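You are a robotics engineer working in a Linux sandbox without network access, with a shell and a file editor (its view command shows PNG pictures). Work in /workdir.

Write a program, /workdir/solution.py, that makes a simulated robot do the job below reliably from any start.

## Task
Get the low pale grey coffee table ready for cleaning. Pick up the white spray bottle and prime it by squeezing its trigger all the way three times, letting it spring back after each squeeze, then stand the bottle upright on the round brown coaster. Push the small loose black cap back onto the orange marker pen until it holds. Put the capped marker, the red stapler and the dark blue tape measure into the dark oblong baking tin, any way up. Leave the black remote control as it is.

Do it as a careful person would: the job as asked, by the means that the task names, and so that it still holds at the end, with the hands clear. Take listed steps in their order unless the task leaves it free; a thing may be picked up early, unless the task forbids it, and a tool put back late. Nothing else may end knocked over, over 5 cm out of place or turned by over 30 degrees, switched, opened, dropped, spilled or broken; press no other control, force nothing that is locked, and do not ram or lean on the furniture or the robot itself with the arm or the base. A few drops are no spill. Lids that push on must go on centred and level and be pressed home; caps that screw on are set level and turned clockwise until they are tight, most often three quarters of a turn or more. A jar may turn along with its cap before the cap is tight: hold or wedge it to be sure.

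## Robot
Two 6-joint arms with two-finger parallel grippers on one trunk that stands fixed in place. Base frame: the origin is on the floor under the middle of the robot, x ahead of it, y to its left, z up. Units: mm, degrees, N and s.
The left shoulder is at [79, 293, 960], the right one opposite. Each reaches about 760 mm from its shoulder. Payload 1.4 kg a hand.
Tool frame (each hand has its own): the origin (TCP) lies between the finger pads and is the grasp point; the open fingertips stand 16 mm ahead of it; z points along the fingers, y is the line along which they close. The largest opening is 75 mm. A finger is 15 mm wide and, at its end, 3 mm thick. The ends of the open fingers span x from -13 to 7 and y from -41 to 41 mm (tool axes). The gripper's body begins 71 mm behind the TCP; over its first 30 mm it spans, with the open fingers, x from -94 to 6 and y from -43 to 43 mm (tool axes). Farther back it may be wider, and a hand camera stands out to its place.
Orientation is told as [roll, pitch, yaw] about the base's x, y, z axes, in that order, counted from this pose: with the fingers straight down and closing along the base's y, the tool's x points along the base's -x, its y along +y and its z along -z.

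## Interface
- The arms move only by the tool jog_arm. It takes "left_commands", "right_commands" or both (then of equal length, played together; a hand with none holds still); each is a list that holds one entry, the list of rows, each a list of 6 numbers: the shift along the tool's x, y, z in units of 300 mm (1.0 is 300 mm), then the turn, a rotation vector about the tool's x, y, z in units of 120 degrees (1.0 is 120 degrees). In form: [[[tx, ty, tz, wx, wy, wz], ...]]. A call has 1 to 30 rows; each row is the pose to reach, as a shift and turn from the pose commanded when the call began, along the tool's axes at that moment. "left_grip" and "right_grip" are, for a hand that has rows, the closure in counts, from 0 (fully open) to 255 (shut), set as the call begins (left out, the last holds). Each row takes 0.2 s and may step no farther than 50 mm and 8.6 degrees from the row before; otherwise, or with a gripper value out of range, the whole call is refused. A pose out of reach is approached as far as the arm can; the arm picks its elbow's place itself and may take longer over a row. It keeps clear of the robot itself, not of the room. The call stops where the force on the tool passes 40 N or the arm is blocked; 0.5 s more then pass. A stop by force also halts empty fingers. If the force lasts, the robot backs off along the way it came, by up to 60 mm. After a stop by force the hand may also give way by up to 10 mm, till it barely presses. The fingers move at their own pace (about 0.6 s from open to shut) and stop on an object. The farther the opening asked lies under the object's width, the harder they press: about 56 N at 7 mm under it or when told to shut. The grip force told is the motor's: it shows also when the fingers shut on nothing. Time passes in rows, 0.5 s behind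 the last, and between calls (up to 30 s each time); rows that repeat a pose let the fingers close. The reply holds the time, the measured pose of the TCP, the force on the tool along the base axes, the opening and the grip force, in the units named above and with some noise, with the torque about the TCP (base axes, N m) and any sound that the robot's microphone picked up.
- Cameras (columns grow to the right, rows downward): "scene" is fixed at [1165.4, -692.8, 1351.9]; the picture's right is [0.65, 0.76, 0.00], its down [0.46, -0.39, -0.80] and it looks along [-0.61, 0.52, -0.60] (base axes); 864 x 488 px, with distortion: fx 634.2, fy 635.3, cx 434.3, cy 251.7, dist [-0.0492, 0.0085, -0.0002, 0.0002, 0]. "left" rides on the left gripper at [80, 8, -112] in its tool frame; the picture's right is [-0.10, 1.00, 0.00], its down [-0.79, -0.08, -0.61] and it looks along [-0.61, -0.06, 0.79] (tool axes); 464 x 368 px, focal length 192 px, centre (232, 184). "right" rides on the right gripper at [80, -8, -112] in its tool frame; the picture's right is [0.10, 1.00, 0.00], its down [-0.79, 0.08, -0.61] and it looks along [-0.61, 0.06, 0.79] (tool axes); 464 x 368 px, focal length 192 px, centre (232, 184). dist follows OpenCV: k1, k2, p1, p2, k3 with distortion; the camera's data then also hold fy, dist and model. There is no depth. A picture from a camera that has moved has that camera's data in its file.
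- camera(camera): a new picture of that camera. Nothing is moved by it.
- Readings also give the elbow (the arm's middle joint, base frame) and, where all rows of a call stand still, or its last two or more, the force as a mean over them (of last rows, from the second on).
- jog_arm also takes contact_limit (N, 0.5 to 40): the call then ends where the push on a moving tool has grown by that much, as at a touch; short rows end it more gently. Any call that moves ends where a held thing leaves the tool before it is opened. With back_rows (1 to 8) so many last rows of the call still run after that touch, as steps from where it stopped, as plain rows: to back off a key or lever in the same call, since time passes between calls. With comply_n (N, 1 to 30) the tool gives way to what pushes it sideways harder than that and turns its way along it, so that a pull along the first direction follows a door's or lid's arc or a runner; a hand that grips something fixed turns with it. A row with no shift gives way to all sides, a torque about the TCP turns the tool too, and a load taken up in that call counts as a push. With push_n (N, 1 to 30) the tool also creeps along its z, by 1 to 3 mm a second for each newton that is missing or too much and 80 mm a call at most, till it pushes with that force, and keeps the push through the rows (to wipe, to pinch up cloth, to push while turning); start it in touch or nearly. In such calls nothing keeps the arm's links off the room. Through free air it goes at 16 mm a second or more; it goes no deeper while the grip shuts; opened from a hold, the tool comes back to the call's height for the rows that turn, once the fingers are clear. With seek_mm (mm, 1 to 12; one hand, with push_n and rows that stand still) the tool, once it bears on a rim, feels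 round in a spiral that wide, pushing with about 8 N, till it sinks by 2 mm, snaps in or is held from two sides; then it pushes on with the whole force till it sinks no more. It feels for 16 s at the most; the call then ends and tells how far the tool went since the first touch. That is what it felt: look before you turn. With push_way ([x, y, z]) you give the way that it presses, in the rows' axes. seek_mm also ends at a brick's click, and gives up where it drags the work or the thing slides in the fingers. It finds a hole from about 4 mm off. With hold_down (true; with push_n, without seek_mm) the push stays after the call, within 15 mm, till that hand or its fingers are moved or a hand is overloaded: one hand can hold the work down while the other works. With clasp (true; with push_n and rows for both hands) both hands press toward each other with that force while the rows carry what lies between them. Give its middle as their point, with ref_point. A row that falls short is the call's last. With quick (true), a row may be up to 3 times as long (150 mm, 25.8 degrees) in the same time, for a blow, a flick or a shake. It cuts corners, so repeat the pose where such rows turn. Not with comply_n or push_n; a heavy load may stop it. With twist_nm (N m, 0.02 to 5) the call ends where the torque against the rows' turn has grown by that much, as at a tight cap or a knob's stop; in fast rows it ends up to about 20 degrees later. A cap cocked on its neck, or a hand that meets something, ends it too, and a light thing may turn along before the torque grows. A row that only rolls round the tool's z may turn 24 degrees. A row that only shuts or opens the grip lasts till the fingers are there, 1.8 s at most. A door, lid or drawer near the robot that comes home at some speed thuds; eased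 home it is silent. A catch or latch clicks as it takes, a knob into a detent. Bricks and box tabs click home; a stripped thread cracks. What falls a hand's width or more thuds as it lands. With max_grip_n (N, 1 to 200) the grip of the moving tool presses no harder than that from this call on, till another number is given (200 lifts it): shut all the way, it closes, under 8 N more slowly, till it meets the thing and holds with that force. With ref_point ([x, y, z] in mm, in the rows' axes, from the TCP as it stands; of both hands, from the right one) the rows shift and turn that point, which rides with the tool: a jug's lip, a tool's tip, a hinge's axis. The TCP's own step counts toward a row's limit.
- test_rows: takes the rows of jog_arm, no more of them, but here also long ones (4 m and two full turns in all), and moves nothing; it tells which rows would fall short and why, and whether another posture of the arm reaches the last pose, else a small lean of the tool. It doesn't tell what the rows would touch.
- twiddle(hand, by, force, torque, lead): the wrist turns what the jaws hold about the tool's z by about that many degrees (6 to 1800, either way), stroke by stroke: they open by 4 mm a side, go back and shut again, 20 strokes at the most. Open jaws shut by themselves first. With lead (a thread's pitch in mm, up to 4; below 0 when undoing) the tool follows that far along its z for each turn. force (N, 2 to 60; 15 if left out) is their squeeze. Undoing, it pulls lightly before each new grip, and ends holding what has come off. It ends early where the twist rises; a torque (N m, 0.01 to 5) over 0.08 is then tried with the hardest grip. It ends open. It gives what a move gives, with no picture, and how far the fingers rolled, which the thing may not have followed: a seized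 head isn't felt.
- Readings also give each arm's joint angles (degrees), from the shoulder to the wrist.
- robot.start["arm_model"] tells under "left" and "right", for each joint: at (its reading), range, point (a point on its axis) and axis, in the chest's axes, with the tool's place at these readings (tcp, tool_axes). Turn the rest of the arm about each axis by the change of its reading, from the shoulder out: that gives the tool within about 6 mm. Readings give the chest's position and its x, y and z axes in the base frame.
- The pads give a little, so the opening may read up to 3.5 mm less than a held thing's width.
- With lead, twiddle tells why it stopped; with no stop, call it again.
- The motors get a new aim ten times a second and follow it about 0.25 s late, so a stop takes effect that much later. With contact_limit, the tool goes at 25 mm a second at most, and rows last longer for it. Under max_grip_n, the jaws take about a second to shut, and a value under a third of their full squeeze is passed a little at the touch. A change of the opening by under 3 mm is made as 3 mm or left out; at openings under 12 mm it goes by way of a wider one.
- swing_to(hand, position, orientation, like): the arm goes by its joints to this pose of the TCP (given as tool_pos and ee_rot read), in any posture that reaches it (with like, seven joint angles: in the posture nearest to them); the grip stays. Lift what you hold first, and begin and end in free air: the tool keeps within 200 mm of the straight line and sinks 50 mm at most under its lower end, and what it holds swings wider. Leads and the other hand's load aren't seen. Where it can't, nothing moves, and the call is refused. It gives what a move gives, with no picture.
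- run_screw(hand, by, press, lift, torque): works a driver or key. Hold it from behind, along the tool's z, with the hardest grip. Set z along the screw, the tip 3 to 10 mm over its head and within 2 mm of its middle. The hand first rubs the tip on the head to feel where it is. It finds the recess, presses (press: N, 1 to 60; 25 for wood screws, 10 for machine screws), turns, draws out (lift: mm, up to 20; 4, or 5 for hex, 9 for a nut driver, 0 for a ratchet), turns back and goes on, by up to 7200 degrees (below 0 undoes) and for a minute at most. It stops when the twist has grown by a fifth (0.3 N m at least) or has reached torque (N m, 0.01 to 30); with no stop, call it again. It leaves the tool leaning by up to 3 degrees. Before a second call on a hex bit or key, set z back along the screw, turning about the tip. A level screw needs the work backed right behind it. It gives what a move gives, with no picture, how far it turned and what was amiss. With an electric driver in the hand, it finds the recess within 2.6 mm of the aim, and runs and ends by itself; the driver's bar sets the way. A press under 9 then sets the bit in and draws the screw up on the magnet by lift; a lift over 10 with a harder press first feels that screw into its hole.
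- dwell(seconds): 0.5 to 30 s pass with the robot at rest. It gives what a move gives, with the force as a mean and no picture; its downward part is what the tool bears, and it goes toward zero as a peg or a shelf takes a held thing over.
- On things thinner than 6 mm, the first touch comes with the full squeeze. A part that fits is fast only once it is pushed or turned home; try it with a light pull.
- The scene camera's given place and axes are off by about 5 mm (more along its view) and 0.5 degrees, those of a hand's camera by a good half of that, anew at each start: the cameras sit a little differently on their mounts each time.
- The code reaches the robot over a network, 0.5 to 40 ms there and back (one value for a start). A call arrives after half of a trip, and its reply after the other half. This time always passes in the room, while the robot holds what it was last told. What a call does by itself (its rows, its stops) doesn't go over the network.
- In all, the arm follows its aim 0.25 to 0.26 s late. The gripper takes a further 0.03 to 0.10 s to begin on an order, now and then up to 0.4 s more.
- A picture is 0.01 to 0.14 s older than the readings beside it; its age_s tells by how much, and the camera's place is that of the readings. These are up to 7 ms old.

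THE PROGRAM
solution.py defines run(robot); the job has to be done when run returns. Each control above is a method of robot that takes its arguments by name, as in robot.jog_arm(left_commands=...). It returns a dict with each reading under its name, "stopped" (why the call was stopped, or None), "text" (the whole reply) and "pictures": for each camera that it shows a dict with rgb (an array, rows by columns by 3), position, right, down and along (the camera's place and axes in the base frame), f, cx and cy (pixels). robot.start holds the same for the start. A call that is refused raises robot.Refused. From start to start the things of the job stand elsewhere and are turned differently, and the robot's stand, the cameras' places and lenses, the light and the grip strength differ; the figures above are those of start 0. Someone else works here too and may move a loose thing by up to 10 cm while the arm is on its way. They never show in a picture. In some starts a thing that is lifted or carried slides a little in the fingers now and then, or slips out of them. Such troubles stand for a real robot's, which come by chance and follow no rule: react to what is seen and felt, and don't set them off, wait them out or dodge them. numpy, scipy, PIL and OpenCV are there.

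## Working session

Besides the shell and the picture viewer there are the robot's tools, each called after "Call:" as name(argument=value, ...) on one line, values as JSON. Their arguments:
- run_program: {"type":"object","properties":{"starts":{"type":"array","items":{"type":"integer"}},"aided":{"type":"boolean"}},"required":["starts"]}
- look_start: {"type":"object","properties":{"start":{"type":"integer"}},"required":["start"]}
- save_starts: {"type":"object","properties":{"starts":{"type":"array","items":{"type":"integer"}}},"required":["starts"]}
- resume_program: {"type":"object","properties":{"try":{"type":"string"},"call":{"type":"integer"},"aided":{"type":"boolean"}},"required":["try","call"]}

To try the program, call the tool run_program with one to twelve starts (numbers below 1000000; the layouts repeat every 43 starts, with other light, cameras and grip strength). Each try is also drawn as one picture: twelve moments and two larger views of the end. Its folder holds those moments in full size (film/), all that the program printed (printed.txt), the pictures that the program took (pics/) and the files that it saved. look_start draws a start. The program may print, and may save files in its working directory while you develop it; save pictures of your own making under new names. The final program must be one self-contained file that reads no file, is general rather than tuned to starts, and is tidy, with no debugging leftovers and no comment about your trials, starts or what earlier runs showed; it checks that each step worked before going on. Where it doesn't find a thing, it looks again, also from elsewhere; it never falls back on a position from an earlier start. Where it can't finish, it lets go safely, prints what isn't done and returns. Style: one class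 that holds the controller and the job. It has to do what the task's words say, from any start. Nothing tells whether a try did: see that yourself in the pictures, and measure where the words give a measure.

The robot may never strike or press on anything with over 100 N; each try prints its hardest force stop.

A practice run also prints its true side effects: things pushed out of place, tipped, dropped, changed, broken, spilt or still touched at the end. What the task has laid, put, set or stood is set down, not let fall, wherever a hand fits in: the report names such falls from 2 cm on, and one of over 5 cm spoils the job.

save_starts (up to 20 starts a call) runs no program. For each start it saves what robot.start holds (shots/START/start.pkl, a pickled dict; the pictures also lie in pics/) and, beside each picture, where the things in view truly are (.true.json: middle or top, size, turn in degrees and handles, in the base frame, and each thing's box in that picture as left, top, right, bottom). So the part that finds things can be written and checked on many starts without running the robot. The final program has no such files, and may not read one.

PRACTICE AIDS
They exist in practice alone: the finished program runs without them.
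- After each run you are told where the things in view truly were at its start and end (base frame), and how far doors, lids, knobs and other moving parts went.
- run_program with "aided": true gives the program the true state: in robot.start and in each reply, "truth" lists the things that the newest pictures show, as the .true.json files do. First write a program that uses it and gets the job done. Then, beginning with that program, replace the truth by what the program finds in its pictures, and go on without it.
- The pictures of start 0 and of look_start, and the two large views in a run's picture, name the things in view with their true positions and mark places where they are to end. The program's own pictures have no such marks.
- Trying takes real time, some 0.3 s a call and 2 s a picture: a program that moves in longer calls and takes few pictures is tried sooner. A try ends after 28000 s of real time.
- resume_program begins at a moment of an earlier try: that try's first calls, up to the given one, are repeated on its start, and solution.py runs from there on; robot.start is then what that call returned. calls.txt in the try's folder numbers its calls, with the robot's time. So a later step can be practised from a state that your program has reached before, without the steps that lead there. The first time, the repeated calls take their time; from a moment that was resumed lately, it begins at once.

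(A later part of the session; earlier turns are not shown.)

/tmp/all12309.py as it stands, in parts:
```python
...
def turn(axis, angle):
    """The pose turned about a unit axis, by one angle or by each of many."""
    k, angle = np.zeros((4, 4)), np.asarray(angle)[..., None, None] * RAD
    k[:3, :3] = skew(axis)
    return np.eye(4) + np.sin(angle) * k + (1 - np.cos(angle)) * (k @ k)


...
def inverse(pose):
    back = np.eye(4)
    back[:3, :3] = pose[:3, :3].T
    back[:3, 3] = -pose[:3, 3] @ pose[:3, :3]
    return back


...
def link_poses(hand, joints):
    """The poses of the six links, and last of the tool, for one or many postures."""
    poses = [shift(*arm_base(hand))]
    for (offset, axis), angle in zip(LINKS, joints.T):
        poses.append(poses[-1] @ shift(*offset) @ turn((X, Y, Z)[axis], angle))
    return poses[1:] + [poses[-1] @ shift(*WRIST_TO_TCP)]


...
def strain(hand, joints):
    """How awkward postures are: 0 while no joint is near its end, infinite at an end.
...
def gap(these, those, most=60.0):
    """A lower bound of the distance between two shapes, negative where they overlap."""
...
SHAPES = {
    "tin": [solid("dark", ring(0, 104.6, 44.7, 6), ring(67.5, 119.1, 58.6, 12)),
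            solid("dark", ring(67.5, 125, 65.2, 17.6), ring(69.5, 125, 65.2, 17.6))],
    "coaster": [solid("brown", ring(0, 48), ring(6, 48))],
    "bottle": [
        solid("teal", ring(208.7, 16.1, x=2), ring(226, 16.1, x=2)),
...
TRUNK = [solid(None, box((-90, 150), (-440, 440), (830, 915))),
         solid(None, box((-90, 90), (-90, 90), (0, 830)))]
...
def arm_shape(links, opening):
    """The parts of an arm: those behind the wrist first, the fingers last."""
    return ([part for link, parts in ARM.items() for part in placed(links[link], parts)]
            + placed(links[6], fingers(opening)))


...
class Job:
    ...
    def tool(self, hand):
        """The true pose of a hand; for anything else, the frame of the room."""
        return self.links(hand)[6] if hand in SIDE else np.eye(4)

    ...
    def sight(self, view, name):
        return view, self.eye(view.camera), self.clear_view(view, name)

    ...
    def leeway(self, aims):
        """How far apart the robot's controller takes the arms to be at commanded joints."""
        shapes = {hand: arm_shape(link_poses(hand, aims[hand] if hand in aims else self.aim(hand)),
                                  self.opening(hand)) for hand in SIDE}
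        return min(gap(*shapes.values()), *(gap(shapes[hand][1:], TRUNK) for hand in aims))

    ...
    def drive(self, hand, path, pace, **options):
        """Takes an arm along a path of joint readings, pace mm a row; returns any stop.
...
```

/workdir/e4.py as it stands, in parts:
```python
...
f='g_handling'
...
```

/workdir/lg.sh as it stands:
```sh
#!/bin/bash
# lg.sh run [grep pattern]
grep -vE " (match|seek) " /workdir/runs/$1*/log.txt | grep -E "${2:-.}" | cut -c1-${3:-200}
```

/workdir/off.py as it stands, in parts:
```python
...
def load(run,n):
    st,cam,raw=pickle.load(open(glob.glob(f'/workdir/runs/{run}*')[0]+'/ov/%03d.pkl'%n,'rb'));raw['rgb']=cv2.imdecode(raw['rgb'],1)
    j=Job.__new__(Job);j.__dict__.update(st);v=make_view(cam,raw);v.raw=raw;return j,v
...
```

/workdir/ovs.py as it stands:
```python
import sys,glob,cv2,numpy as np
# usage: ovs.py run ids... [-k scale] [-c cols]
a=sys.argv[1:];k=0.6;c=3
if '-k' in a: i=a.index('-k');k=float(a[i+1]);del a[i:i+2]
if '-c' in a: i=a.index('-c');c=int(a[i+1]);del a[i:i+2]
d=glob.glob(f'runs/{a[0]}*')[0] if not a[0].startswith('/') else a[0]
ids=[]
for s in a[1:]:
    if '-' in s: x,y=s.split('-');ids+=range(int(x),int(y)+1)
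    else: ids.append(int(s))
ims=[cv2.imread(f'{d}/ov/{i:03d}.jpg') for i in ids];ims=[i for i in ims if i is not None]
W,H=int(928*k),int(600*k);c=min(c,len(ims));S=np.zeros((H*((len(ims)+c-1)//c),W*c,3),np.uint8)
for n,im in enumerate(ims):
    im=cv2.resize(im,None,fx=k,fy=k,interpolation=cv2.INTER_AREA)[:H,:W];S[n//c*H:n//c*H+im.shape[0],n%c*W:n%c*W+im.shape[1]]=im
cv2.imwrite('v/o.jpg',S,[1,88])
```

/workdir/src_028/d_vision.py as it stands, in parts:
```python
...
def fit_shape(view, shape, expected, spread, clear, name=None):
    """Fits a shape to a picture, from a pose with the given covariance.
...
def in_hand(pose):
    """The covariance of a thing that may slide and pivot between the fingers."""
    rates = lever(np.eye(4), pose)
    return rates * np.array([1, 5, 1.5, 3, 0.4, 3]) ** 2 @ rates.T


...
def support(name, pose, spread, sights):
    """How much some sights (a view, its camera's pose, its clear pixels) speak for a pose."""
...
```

View /workdir/v/o.jpg

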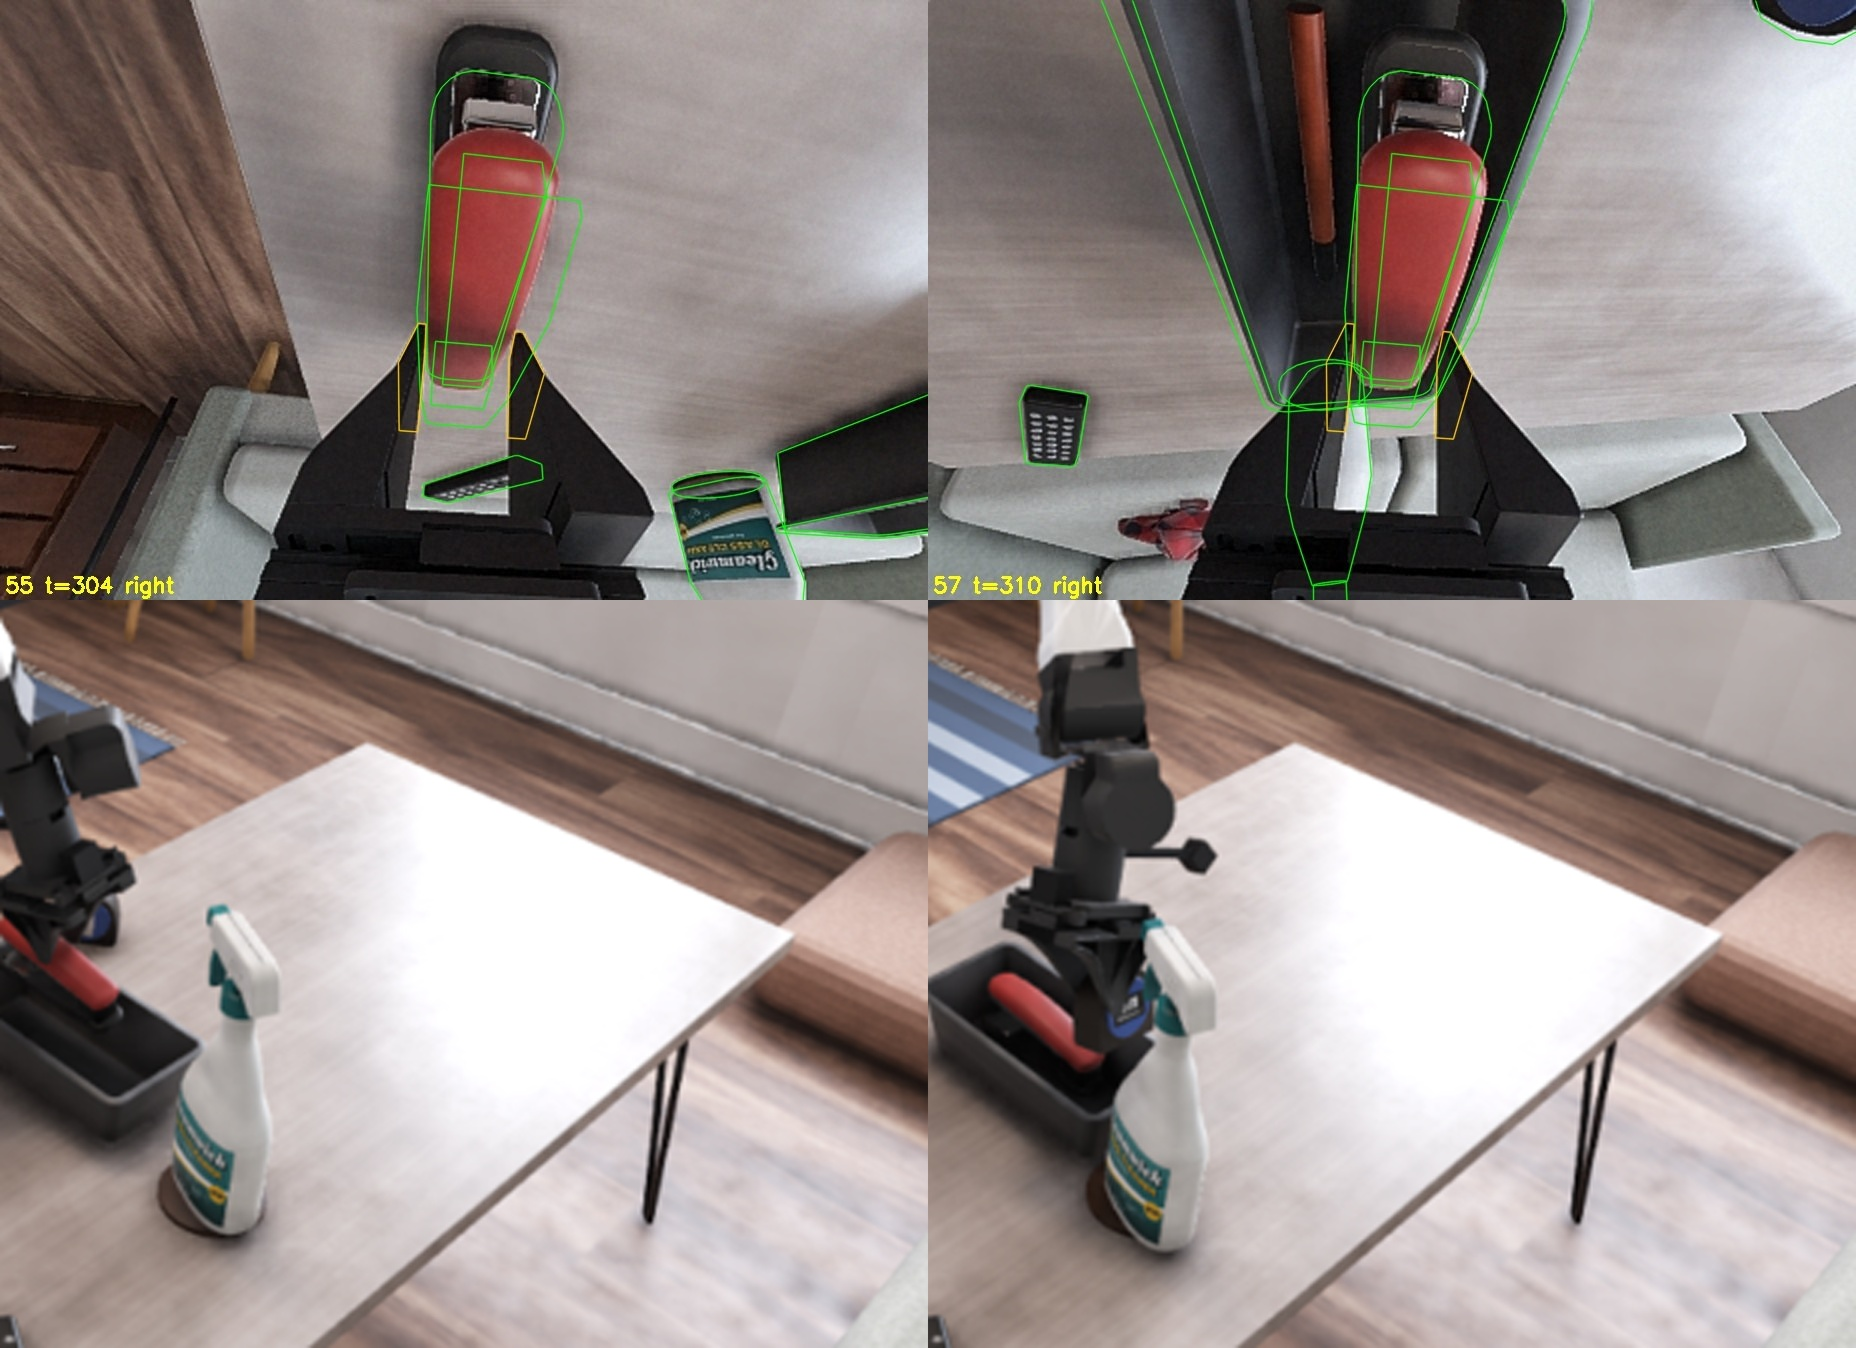

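```bash
cd /workdir; grep -E "pivot" runs/0[23]*/log.txt | cut -c6-120 | tail -22; sed -n '/^def in_hand/,/^def [a-z_]*(.*$/p;/^def support/,$p' src/d_vision.py | head -60; grep -n "def in_hand" -A12 src/*.py | cut -d- -f3- | head -20; ./lg.sh 030_start5 "TROUBLE|CHECK|SOUND|STOP|take |lay |seat|push|pull|line up|would" 200 | awk '$1>110' | head -70
```

```text
030_start0/log.txt: 436.1 pivot tape 0 (67.80638518577972, 90.0)
030_start1/log.txt: 203.8 pivot cap 0.06 (3.260946379868975, 17.999999999999947)
030_start1/log.txt: 332.5 pivot tape 0 (62.90961907095803, 89.99999999999999)
030_start10/log.txt: 304.3 pivot marker 0 (17.598201499996474, 90.00000000000001)
030_start10/log.txt: 377.9 pivot tape 0 (59.21935125989174, 90.00000000000001)
030_start13/log.txt:  83.6 pivot bottle 0 (361.0257667748833, 90.00000000000003)
030_start13/log.txt: 121.5 pivot bottle 0 (359.870181957884, 90.00000000000003)
030_start13/log.txt: 426.1 pivot tape 0 (64.23040949505176, 90.0)
030_start17/log.txt: 170.4 pivot pen 0 (34.516083866546204, 90.00000000000001)
030_start17/log.txt: 478.6 pivot tape 0 (79.32805954531628, 89.99999999999999)
030_start2/log.txt: 188.4 pivot pen 0 (49.946305195685014, 90.00000000000001)
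030_start2/log.txt: 302.1 pivot stapler 0 (47.587481431668884, 54.00000000000002)
030_start2/log.txt: 335.6 pivot tape 0 (60.746269480574334, 90.0)
030_start3/log.txt: 485.7 pivot tape 0 (64.13860940585553, 90.0)
030_start4/log.txt:  91.3 pivot bottle 0 (264.8981834649012, 90.0)
030_start4/log.txt: 345.6 pivot stapler 0 (69.39978868286319, 90.0)
030_start4/log.txt: 388.9 pivot tape 0 (61.3525644503733, 89.99999999999999)
030_start5/log.txt: 167.5 pivot pen 0 (24.06282927507713, 90.00000000000001)
030_start5/log.txt: 282.4 pivot pen 0 (65.3156428215413, 90.0)
030_start5/log.txt: 326.8 pivot stapler 0 (77.4874835346048, 90.0)
030_start5/log.txt: 364.8 pivot tape 0 (77.82951823189121, 89.99999999999999)
030_start6/log.txt: 407.7 pivot tape 0 (62.21258125904182, 90.00000000000001)
def in_hand(pose):
    """The covariance of a thing that may slide and pivot between the fingers."""
    rates = lever(np.eye(4), pose)
    return rates * np.array([1, 5, 1.5, 3, 0.4, 3]) ** 2 @ rates.T


def likeness(view, name, expected, fit, clear):
def support(name, pose, spread, sights):
    """How much some sights (a view, its camera's pose, its clear pixels) speak for a pose."""
    total = 0
    for view, eye, clear in sights:
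        fit = fit_shape(view, SHAPES[name], inverse(eye) @ pose, spread, clear, name)
        if fit and fit.shown > 0.4:
            total += fit.shown * (likeness(view, name, inverse(eye) @ pose, fit, clear) - 0.6)
    return total


def shows_blue(view, rim):
    middle = rim.pixels.mean(axis=0)
    inside = middle + np.multiply.outer(np.arange(0, 1, 0.1), rim.pixels - middle)
    return (look_up(view, view.maps, COLOURS.index("blue"), inside) > 0.4).mean() > 0.015


def search(view, eye, clear, name, rests, near, within):
    """How well (0 to 1) and where a thing that rests in one of the given ways fits a picture."""
    shape, back, guesses = SHAPES[name], inverse(eye), []
    for rest in rests:
        main = placed(rest, [main_part(name)])[0]
        stands_round = name in ("cap", "coaster") and abs(rest[2, 2]) > 0.9
        for place in blobs(view, eye, main, clear, near, within)[:16 if stands_round else 3]:
            for yaw in range(0, 1 if stands_round else 360, 15):
                pose = shift(*place) @ turn(Z, yaw) @ shift(*-main.centre[:2]) @ rest
                rim = outline(view, shape, back @ pose, 40)
                if len(rim.points) >= 12:
                    rates = pixel_rates(view, rim, back @ pose)
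                    radius = 2 + 0.3 * np.ptp(rim.pixels, axis=0).max() / (1 + (name == "bottle"))
                    moved, contrast = best_shift(view, rim, clear, radius, 5)
                    spread = on_table(name, pose, 100, 0.1)
                    twist = spread @ np.linalg.solve(np.eye(6) + rates.T @ rates @ spread,
                                                     rates.T @ rim.normals @ moved)
                    guesses.append((contrast, pose @ from_twist(twist)))
    found = [(0, None)]
    for _, pose in sorted(guesses, key=lambda guess: -guess[0])[:8]:
        spread = on_table(name, pose, 6, 8) + np.diag([1, 1, 1, 4, 4, 4])
        fit = fit_shape(view, shape, back @ pose, spread, clear, name)
        if fit and fit.shown > 0.5:
            score, pose = likeness(view, name, back @ pose, fit, clear), pose @ from_twist(fit.twist)
            if score and (name != "tape" or shows_blue(view, outline(view, shape, back @ pose))):
                found.append((score, settled(name, pose)))
    return max(found, key=lambda entry: entry[0])


src/d_vision.py:241:def in_hand(pose):
    """The covariance of a thing that may slide and pivot between the fingers."""
    rates = lever(np.eye(4), pose)
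    return rates * np.array([1, 5, 1.5, 3, 0.4, 3]) ** 2 @ rates.T


def likeness(view, name, expected, fit, clear):
    """How much (0 to 1) a fitted outline looks like a thing."""
    seen = expected @ from_twist(fit.twist)
    rim = outline(view, SHAPES[name], seen)
    if not len(rim.points):
        return 0
    return 0.5 * fit.quality + 0.65 * best_shift(view, rim, clear, 0.3)[1]
 115.8 CHECKPOINT standbottle call 91
 127.4 lay bottle left off [ 0.08 -1.03 -0.16 -5.81 -0.32  1.23]
 133.0 CHECKPOINT cappen call 109
 158.7 take pen right off [-0.01  0.22 -0.15  1.16  0.88  0.61] grip [  0.  60.   0. -12.   0. -10.]
 162.1 relay pen 3.26
 171.2 lay pen right off [-0.92  0.02  0.54 -3.16  0.97 -3.42]
 192.1 take pen left off [-0.2  -0.36  0.38  2.   -0.54  3.1 ] grip [-147.    0. -103.  -12.    0.  -46.]
 208.3 TROUBLE the tin was not where it had been [('cap_pen', 2092), ('fetch_pen_and_cap', 1900), ('fetch', 1730), ('take', 1622), ('grasp', 1603), ('confirm', 1565)]
 231.5 TROUBLE the tin was not where it had been [('cap_pen', 2092), ('fetch_pen_and_cap', 1900), ('fetch', 1730), ('take', 1622), ('grasp', 1603), ('confirm', 1565)]
 240.2 TROUBLE the hand has no room [('cap_pen', 2092), ('fetch_pen_and_cap', 1900), ('fetch', 1730), ('take', 1622), ('grasp', 1604), ('check_way', 1576)]
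 249.5 right hand would fall short: row 11, 12 (row 11: the arm would meet the robot's body; short by 7.0 mm and 2.0 degrees; no clear posture reaches the last pose from here; it does with the tool tu
 249.5 TROUBLE the arm can't follow its path [('cap_pen', 2092), ('fetch_pen_and_cap', 1900), ('fetch', 1730), ('take', 1622), ('grasp', 1600), ('move', 1249), ('drive', 1142), ('send', 1113)]
 253.4 right hand would fall short: row 4, 5 (row 4: the arm would meet the robot's body; short by 5.0 mm and 1.0 degrees; no clear posture reaches the last pose from here; it does with the tool turne
 253.4 TROUBLE the arm can't follow its path [('cap_pen', 2092), ('fetch_pen_and_cap', 1900), ('fetch', 1730), ('take', 1622), ('grasp', 1600), ('move', 1249), ('drive', 1142), ('send', 1113)]
 257.4 right hand would fall short: row 4, 5 (row 4: the arm would meet the robot's body; short by 4.0 mm and 1.0 degrees; no clear posture reaches the last pose from here; it does with the tool turne
 257.4 TROUBLE the arm can't follow its path [('cap_pen', 2092), ('fetch_pen_and_cap', 1900), ('fetch', 1730), ('take', 1622), ('grasp', 1600), ('move', 1249), ('drive', 1142), ('send', 1113)]
 261.6 right hand would fall short: row 4, 5 (row 4: the arm would meet the robot's body; short by 4.0 mm and 1.0 degrees; no clear posture reaches the last pose from here; it does with the tool turne
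 261.6 TROUBLE the arm can't follow its path [('cap_pen', 2092), ('fetch_pen_and_cap', 1900), ('fetch', 1730), ('take', 1622), ('grasp', 1600), ('move', 1249), ('drive', 1142), ('send', 1113)]
 265.7 right hand would fall short: row 4, 5 (row 4: the arm would meet the robot's body; short by 5.0 mm and 1.0 degrees; no clear posture reaches the last pose from here; it does with the tool turne
 265.7 TROUBLE the arm can't follow its path [('cap_pen', 2092), ('fetch_pen_and_cap', 1900), ('fetch', 1730), ('take', 1622), ('grasp', 1600), ('move', 1249), ('drive', 1142), ('send', 1113)]
 269.7 right hand would fall short: row 4, 5 (row 4: the arm would meet the robot's body; short by 5.0 mm and 1.0 degrees; no clear posture reaches the last pose from here; it does with the tool turne
 269.7 TROUBLE the arm can't follow its path [('cap_pen', 2092), ('fetch_pen_and_cap', 1900), ('fetch', 1730), ('take', 1622), ('grasp', 1600), ('move', 1249), ('drive', 1142), ('send', 1113)]
 273.8 right hand would fall short: row 4, 5 (row 4: the arm would meet the robot's body; short by 5.0 mm and 1.0 degrees; no clear posture reaches the last pose from here; it does with the tool turne
 273.8 TROUBLE the arm can't follow its path [('cap_pen', 2092), ('fetch_pen_and_cap', 1900), ('fetch', 1730), ('take', 1622), ('grasp', 1600), ('move', 1249), ('drive', 1142), ('send', 1113)]
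 285.9 lay pen left off [ 0.67  0.55 -0.18 -1.   -1.19 -1.39]
 290.3 CHECKPOINT putmarker call 250
 290.3 TROUBLE the pen has no cap on [('<lambda>', 2246), ('stow', 2159)]
 290.3 TROUBLE the pen has no cap on [('<lambda>', 2246), ('stow', 2159)]
 290.3 TROUBLE the pen has no cap on [('<lambda>', 2246), ('stow', 2159)]
 290.3 TROUBLE the pen has no cap on [('<lambda>', 2246), ('stow', 2159)]
 290.3 TROUBLE the pen has no cap on [('<lambda>', 2246), ('stow', 2159)]
 290.3 TROUBLE the pen has no cap on [('<lambda>', 2246), ('stow', 2159)]
 290.3 TROUBLE the pen has no cap on [('<lambda>', 2246), ('stow', 2159)]
 290.3 TROUBLE the pen has no cap on [('<lambda>', 2246), ('stow', 2159)]
 290.3 TROUBLE the pen has no cap on [('<lambda>', 2246), ('stow', 2159)]
 290.3 TROUBLE the pen has no cap on [('<lambda>', 2246), ('stow', 2159)]
 290.3 CHECKPOINT putstapler call 259
 316.5 take stapler right off [ 0.22 -0.06  0.06  0.22 -1.26  0.58] grip [  0. 160.   0. -25.   0.  48.]
 331.7 lay stapler right off [-0.57  0.14  0.34 -2.21 -1.35 -1.72]
 336.1 CHECKPOINT puttape call 294
 353.6 take tape left off [ 0.07  0.33  0.14  0.83 -0.51  0.21] grip [-179.    0.   16.    0.    0.   55.]
 369.8 lay tape left off [-0.31  0.17 -0.03 -0.62 -1.51  0.03]
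 374.2 CHECKPOINT leavebottle call 326
```

```bash
cd /workdir; grep -E "would fall" runs/030_start5/log.txt | head -2 | cut -c1-700; grep -E "would fall" runs/030_start13/log.txt | cut -c1-300; grep -E "^ *(20[0-9]|21[0-9]|22[0-9]|23[0-9]|24[0-9])\.[0-9] (PIC|seek|ready|match .* (tin|cap))" runs/030_start5/log.txt | cut -c1-100 | uniq | head -60; grep -n "^TRUNK" -A4 src/*.py; python - <<'EOF'
import json
for l in open('/workdir/runs/030_start5/drive.txt'):
    d=json.loads(l)
    if 195<d[-1]<280 and d[0]=='right': print(d[-1],[round(x) for x in d[2]],'->',[round(x) for x in d[3]],[round(a-b,1) for a,b in zip(d[5],d[3])])
EOF
```

```text
 249.5 right hand would fall short: row 11, 12 (row 11: the arm would meet the robot's body; short by 7.0 mm and 2.0 degrees; no clear posture reaches the last pose from here; it does with the tool turned by [-14.0, 4.0, -2.0] degrees about the base axes)
 253.4 right hand would fall short: row 4, 5 (row 4: the arm would meet the robot's body; short by 5.0 mm and 1.0 degrees; no clear posture reaches the last pose from here; it does with the tool turned by [-14.0, 4.0, -2.0] degrees about the base axes)
 221.6 left hand would fall short: row 7, 8 (row 7: joint 2 at its end (1 is at the shoulder); short by 4.0 mm and 0.0 degrees; no clear posture reaches the last pose from here)
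 206.4 match right tin (0.72, 0.66, 0.7)
 206.4 match right cap (0.69, 1.0, 0.1)
 206.4 PIC 35 right
 208.3 match right tin (0.1, 0.64, 0.0)
 208.3 match right cap (0.66, 1.0, 0.3)
 208.3 match right tin (0.09, 0.64, 0.1)
 208.3 seek right tin 0.34 (array([302.,  36., 452.]), 92)
 208.3 PIC 36 right
 208.3 match scene tin (0.8, 0.18, 0.1)
 208.3 match scene cap None
 208.3 match scene tin (0.87, 0.18, 0.1)
 208.3 match scene cap None
 208.3 PIC 37 scene
 210.2 match scene tin (0.99, 0.18, 0.2)
 210.2 match scene cap None
 210.2 match scene tin (0.92, 0.18, 0.2)
 210.2 match scene cap None
 210.2 PIC 38 scene
 212.4 match scene tin (0.92, 0.18, 0.2)
 212.4 match scene cap None
 212.4 match scene tin (0.98, 0.18, 0.2)
 212.4 match scene cap None
 212.4 seek scene tin 0 None
 212.4 PIC 39 scene
 222.3 match right tin (0.97, 0.63, 0.9)
 222.3 match right cap None
 222.3 PIC 40 right
 222.3 ready cap 4.4
 231.5 match right tin (0.28, 0.69, 0.2)
 231.5 match right cap (0.66, 1.0, 0.4)
 231.5 match right tin (0.28, 0.69, 0.1)
 231.5 seek right tin 0.45 (array([304.,  22., 452.]), 93)
 231.5 PIC 41 right
 231.5 match scene tin (1.0, 0.18, 0.2)
 231.5 match scene cap None
 231.5 match scene tin (1.0, 0.18, 0.2)
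 231.5 match scene cap None
 231.5 PIC 42 scene
 231.5 match scene tin (1.0, 0.18, 0.2)
 231.5 match scene cap None
 231.5 match scene tin (1.0, 0.18, 0.2)
 231.5 match scene cap None
 231.5 PIC 43 scene
 231.5 ready cap 3.7
 236.8 match right tin (0.22, 0.67, 0.1)
 236.8 match right cap (0.65, 1.0, 0.3)
 236.8 match right tin (0.23, 0.67, 0.2)
 236.8 seek right tin 0.28 (array([305.,  40., 452.]), 86)
 236.8 PIC 44 right
 240.2 match right tin (0.47, 0.71, 0.4)
 240.2 match right cap (0.83, 1.0, 0.4)
 240.2 match right tin (0.47, 0.71, 0.2)
 240.2 PIC 45 right
 241.9 match scene tin (0.92, 0.18, 0.1)
 241.9 match scene cap None
 241.9 match scene tin (0.98, 0.18, 0.2)
 241.9 match scene cap None
 241.9 PIC 46 scene
 241.9 ready cap 4.67
 249.5 match scene tin (1.0, 0.18, 0.2)
src/c_shapes.py:153:TRUNK = [solid(None, box((-90, 150), (-440, 440), (830, 915))),
src/c_shapes.py-154-         solid(None, box((-90, 90), (-90, 90), (0, 830)))]
src/c_shapes.py-155-ARM = {1: [solid(None, box((-42, 42), (-50, 50), (30, 305)))],
src/c_shapes.py-156-       2: [solid(None, box((-95, 0), (-42, 42), (0, 60)), box((-92, -28), (-38, 38), (275,)))],
src/c_shapes.py-157-       3: [solid(None, box((-90, 32), (-36, 36), (20, 106)))],
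206.4 [-30, 20, 115, 25, 0, 0] -> [28, 86, 137, -66, -34, -55] [-0.2, 0.0, -0.2, 0.0, 0.1, 0.0]
208.3 [28, 86, 137, -66, -34, -54] -> [35, 92, 130, -68, -31, -47] [0.2, 0.1, -0.0, 0.0, -0.2, 0.3]
210.2 [36, 92, 130, -68, -32, -47] -> [31, 88, 135, -66, -33, -52] [0.1, 0.3, 0.0, -0.7, 0.2, 0.2]
222.3 [31, 88, 135, -66, -33, -52] -> [42, 53, 128, -29, -24, -37] [0.1, -0.3, 0.2, 0.8, 0.0, 0.0]
231.5 [42, 53, 128, -29, -24, -37] -> [21, 90, 135, -67, -42, -60] [0.5, -0.2, -0.1, -0.2, 0.5, 0.6]
236.8 [22, 90, 135, -67, -41, -60] -> [22, 91, 135, -68, -41, -59] [-0.3, 0.3, -0.1, -0.2, -0.3, -0.2]
238.9 [21, 92, 135, -68, -42, -60] -> [30, 96, 128, -72, -39, -51] [-0.2, 0.3, 0.1, 0.0, -0.4, -0.1]
240.2 [30, 97, 128, -72, -39, -51] -> [30, 96, 128, -72, -39, -51] [-0.2, -0.2, -0.1, 0.3, -0.3, -0.4]
241.9 [30, 96, 128, -72, -39, -51] -> [24, 92, 133, -68, -41, -58] [0.0, 0.3, -0.1, -0.8, 0.2, 0.2]
278.4 [21, 78, 133, -44, -17, 0] -> [-30, 20, 115, 25, 0, 0] [0.2, -0.5, 0.3, 0.8, -0.2, 0.0]
```

```bash
cd /workdir; python ovs.py 030_start5 $(grep -E "^ *(20[0-9]|22[0-9]|23[0-9]|24[0-9]|25[0-3])\.[0-9] PIC" runs/030_start5/log.txt | awk '{print $3}' | head -12) -k 0.5 -c 4
```

```text
(no output)
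```

View /workdir/v/o.jpg

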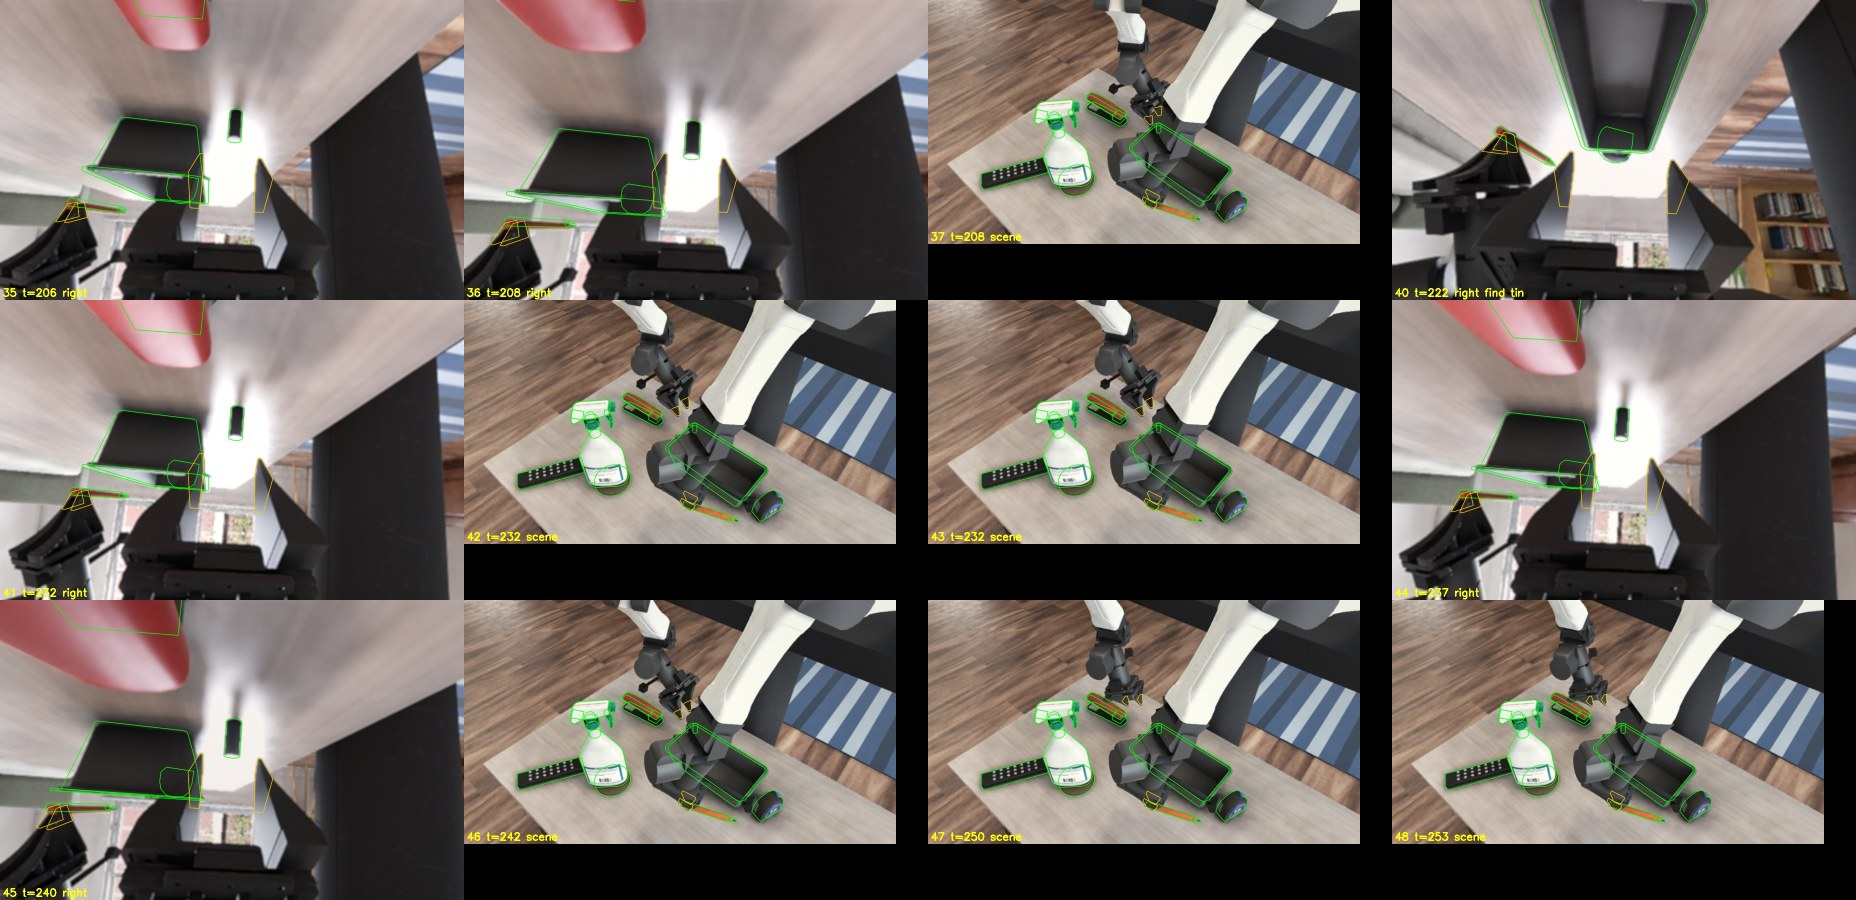

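```bash
cd /workdir; grep pivot runs/030_start0/log.txt; cat > t_x.py <<'EOF'
from off import *
j,v=load('030_start5',48)
for q in j.arms['right'].mishaps:
    L=link_poses('right',q);A=arm_shape(L,42)
    print(q.round(),round(j.leeway({'right':q})),[(i,[round(gap([p],[t])) for t in TRUNK]) for i,p in enumerate(A) if gap([p],TRUNK)<40],strain('right',q))
for pic in (55,57):
    j,v=load('030_start0',pic);name='stapler';hand='right'
    s=[j.sight(v,name)]
    print([(a,round(support(name,j.tool(hand)@h,in_hand(h),s),2)) for a in range(-45,46,9) for h in [turn(Y,a)@j.things[name].pose]])
    for a in range(-45,46,9):
        h=turn(Y,a)@j.things[name].pose;f=fit_shape(v,SHAPES[name],inverse(s[0][1])@j.tool(hand)@h,in_hand(h),s[0][2],name)
        print(a,f and (round(f.quality,2),round(f.shown,2),round(f.surprise,1),f.twist.round()))
EOF
timeout 100 python t_x.py; sed -n '/^def fit_shape/,/^def on_table/p' src/d_vision.py
```

```text
 310.3 pivot stapler 0 (62.97971695543622, 90.0)
 426.6 pivot tape 0 (67.80638518577972, 90.0)
 436.1 pivot tape 0 (67.80638518577972, 90.0)
[ 54.  70. 127. -29.   4.  23.] 4 [(0, [16, 60]), (1, [4, 60]), (2, [33, 60]), (5, [60, 31]), (6, [60, 24])] 0.01385813617668305
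[ 54.  70. 127. -29.   4.  23.] 4 [(0, [16, 60]), (1, [4, 60]), (2, [33, 60]), (5, [60, 29]), (6, [60, 23])] 0.013035613216092612
[(-45, -0.03), (-36, -0.03), (-27, -0.02), (-18, -0.16), (-9, -0.19), (0, -0.2), (9, -0.08), (18, -0.14), (27, -0.19), (36, -0.22), (45, -0.34)]
-45 (0.54, 0.61, 1.9, array([ 0.,  3.,  1., -6.,  0.,  1.]))
-36 (0.51, 0.67, 0.9, array([ 0., -1.,  1., -2.,  0., -0.]))
-27 (0.55, 0.71, 0.3, array([-0.,  2.,  0., -2., -0., -1.]))
-18 (0.3, 0.76, 0.2, array([-0.,  1.,  0., -1., -0., -1.]))
-9 (0.36, 0.77, 0.5, array([-0.,  1., -0., -2., -0., -1.]))
0 (0.25, 0.83, 5.4, array([-0.,  5., -0., -9., -0., -3.]))
9 (0.43, 0.87, 5.7, array([ 0.,  5., -1., -8.,  0., -5.]))
18 (0.37, 0.87, 4.1, array([ 0., -1., -1., -4.,  0., -3.]))
27 (0.32, 0.87, 5.5, array([ 1., -5., -1., -1.,  1., -3.]))
36 (0.32, 0.87, 10.5, array([ 1., -8., -2.,  3.,  0., -5.]))
45 (0.13, 0.77, 4.9, array([ 1., -8., -1.,  5.,  1., -3.]))
[(-45, -0.04), (-36, -0.06), (-27, -0.04), (-18, -0.06), (-9, -0.24), (0, -0.3), (9, -0.36), (18, -0.42), (27, -0.32), (36, -0.31), (45, -0.3)]
-45 (0.56, 0.61, 2.0, array([ 0.,  4.,  0., -6.,  0.,  2.]))
-36 (0.48, 0.65, 0.9, array([ 0.,  0.,  1., -3.,  0., -0.]))
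-27 (0.51, 0.71, 0.5, array([-0.,  2.,  0., -3., -0., -1.]))
-18 (0.54, 0.71, 0.8, array([-0., -4.,  0.,  3., -0., -2.]))
-9 (0.26, 0.75, 0.0, array([ 0., -0.,  0.,  0.,  0., -0.]))
0 (0.26, 0.79, 0.1, array([ 0., -1., -0.,  1.,  0., -0.]))
9 (0.17, 0.81, 0.4, array([ 0., -0., -0.,  2.,  0.,  1.]))
18 (0.09, 0.84, 0.2, array([ 0.,  1., -0.,  0.,  0.,  1.]))
27 (0.18, 0.81, 2.7, array([-1.,  4.,  1., -6., -1., -0.]))
36 (0.21, 0.77, 2.1, array([-1., -3.,  1.,  0., -1., -2.]))
45 (0.21, 0.75, 4.9, array([-1., -8.,  1.,  5., -1., -3.]))
def fit_shape(view, shape, expected, spread, clear, name=None):
    """Fits a shape to a picture, from a pose with the given covariance.

    The picture's own evidence on the twist is returned as an information
    matrix (weight) and vector (pull). None if too little of the thing shows,
    or if it is too small for how roughly its place is known.
    """
    rim = outline(view, shape, expected)
    if len(rim.points) < 12:
        return None
    rates = pixel_rates(view, rim, expected)
    radius = 2 + 2.5 * np.sqrt((rates @ spread * rates).sum(axis=1).max())
    if radius > 14 * rim.depths.max():
        return None
    moved = rim.normals @ best_shift(view, rim, clear, radius, hopeful=True)[0]
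    twist = spread @ np.linalg.solve(np.eye(6) + rates.T @ rates @ spread / 50, rates.T @ moved / 50)
    shape, roughness = EDGES.get(name, shape), ROUGHNESS.get(name, 0.4)
    slop = np.diag(np.r_[[0.3] * 3, [roughness] * 3] ** 2)
    for reach in np.maximum(rim.depths.max() * np.array([1.6, 1.2, 0.8, 0.5, 0]), 2).round():
        seen = expected @ from_twist(twist)
        rim = outline(view, shape, seen)
        usable = look_up(view, clear[None], 0, rim.pixels)
        if usable.sum() < 8:
            return None
        shown = usable.mean() * min(rim.share / 0.38, 1) ** 2
        rim = Outline(*(field[usable] for field in rim[:-1]), rim.share)
        offsets, plain = find_edges(view, rim, reach)
        rates = np.c_[pixel_rates(view, rim, seen), np.ones(len(plain))]
        wanted, misses = offsets + rates[:, :6] @ twist, offsets
        scale = 0.5 + roughness * view.focal[0] / seen[2, 3]
        for scale in np.maximum(scale, np.multiply(reach, (0.7, 0.5, 0.35))):
            weights = plain / (1 + (misses / scale) ** 2) ** 2 / scale**2
            both = rates.T * weights @ np.c_[rates, wanted]
            # The seventh unknown is how much blur widens the whole outline.
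            both = both[:6] - np.outer(both[:6, 6], both[6]) / (both[6, 6] + 1 / 0.25**2)
            both = np.linalg.solve(np.eye(6) + both[:, :6] @ slop, both)
            weight, pull = both[:, :6], both[:, 7]
            loose = np.linalg.solve(np.eye(6) + weight @ spread, pull)
            twist = spread @ loose
            misses = wanted - rates[:, :6] @ (twist + slop @ loose)
    quality = np.mean(plain * (abs(misses) < 1.3 * scale))
    return Fit(twist, weight, pull, quality, shown, loose @ twist)


def is_sound(fit, least_shown=0.3):
    """Whether a fit can be trusted; the less of a thing shows, the better it has to be."""
    return bool(fit and fit.shown >= least_shown and fit.quality > 0.8 - 0.25 * fit.shown
                and fit.surprise < 20)


def clear_of(view, covers):
    """The pixels outside the parts (in the camera's axes), each widened by its margin."""
    hidden = np.ones(view.size[::-1], np.uint8)
    hidden[3:-3, 3:-3] = 0
    for part, margin in covers:
        front, behind = part.points[part.points[:, 2] > 15], part.points[part.points[:, 2] <= 15]
        if len(front):
            share = (front[:, None, 2:] - 15) / (front[:, None, 2:] - behind[:, 2:])
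            cuts = (front[:, None] + share * (behind - front[:, None])).reshape(-1, 3)
            hull = cv2.convexHull(np.rint(project(view, np.vstack([front, cuts]))).astype(np.int32))
            width = 2 * (1.5 + margin * view.focal[0] / max(part.centre[2], 100))
            cv2.fillConvexPoly(hidden, hull, 1)
            cv2.polylines(hidden, [hull], True, 1, int(width))
    return hidden == 0


def blobs(view, eye, part, clear, near, within):
    """The likeliest places (x, y) of a part: blobs of its colour and size, at its height."""
    cell = 4
    grid = np.stack(np.meshgrid(np.arange(100, 840, cell), np.arange(-720, 720, cell),
                                [part.centre[2]]), axis=-1)[:, :, 0]
    seen = carry(inverse(eye), grid)
    pixels = np.clip(project(view, seen), -10, 2000)
    usable = sample(clear.astype(np.float32), pixels) * (seen[..., 2] > 40).astype(np.float32)
    colour = sample(view.maps[COLOURS.index(part.colour)], pixels)
    pale = sample(view.pale, pixels)
    colour = np.tanh(1.3 * (colour - np.sum(colour * pale * usable) / (np.sum(pale * usable) + 1)))
    size = 0.25 * np.sqrt(np.ptp(part.points[:, :2], axis=0).prod()) / cell
    inner = (cv2.GaussianBlur(colour * usable, (0, 0), size)
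             / np.maximum(cv2.GaussianBlur(usable, (0, 0), size), 1e-4))
    inner[(usable < 0.5) | (np.linalg.norm(grid[..., :2] - near, axis=2) > within)] = -np.inf
    peaks = np.argwhere((inner == maximum_filter(inner, int(3 * size) + 5)) & (inner > -np.inf))
    round_it = np.rint(peaks[:, None] + ring(0, 1.15 * part.radius / cell + 1)[:, :2]).astype(int)
    round_it = tuple(np.moveaxis(np.clip(round_it, 0, np.array(inner.shape) - 1), -1, 0))
    share = usable[round_it] / (usable[round_it].sum(axis=1, keepdims=True) + 4)
    scores = (np.clip(inner[tuple(peaks.T)][:, None] - colour[round_it], -0.5, 1) * share).sum(axis=1)
    if part.centre[2] < TABLE + 100:
        scores *= ramp((pale[round_it] * share).sum(axis=1), 0.15, 0.6)
    return [grid[(*peaks[i],)][:2] for i in np.argsort(-scores) if scores[i] > 0.04]


def on_table(name, pose, slide, spin):
```

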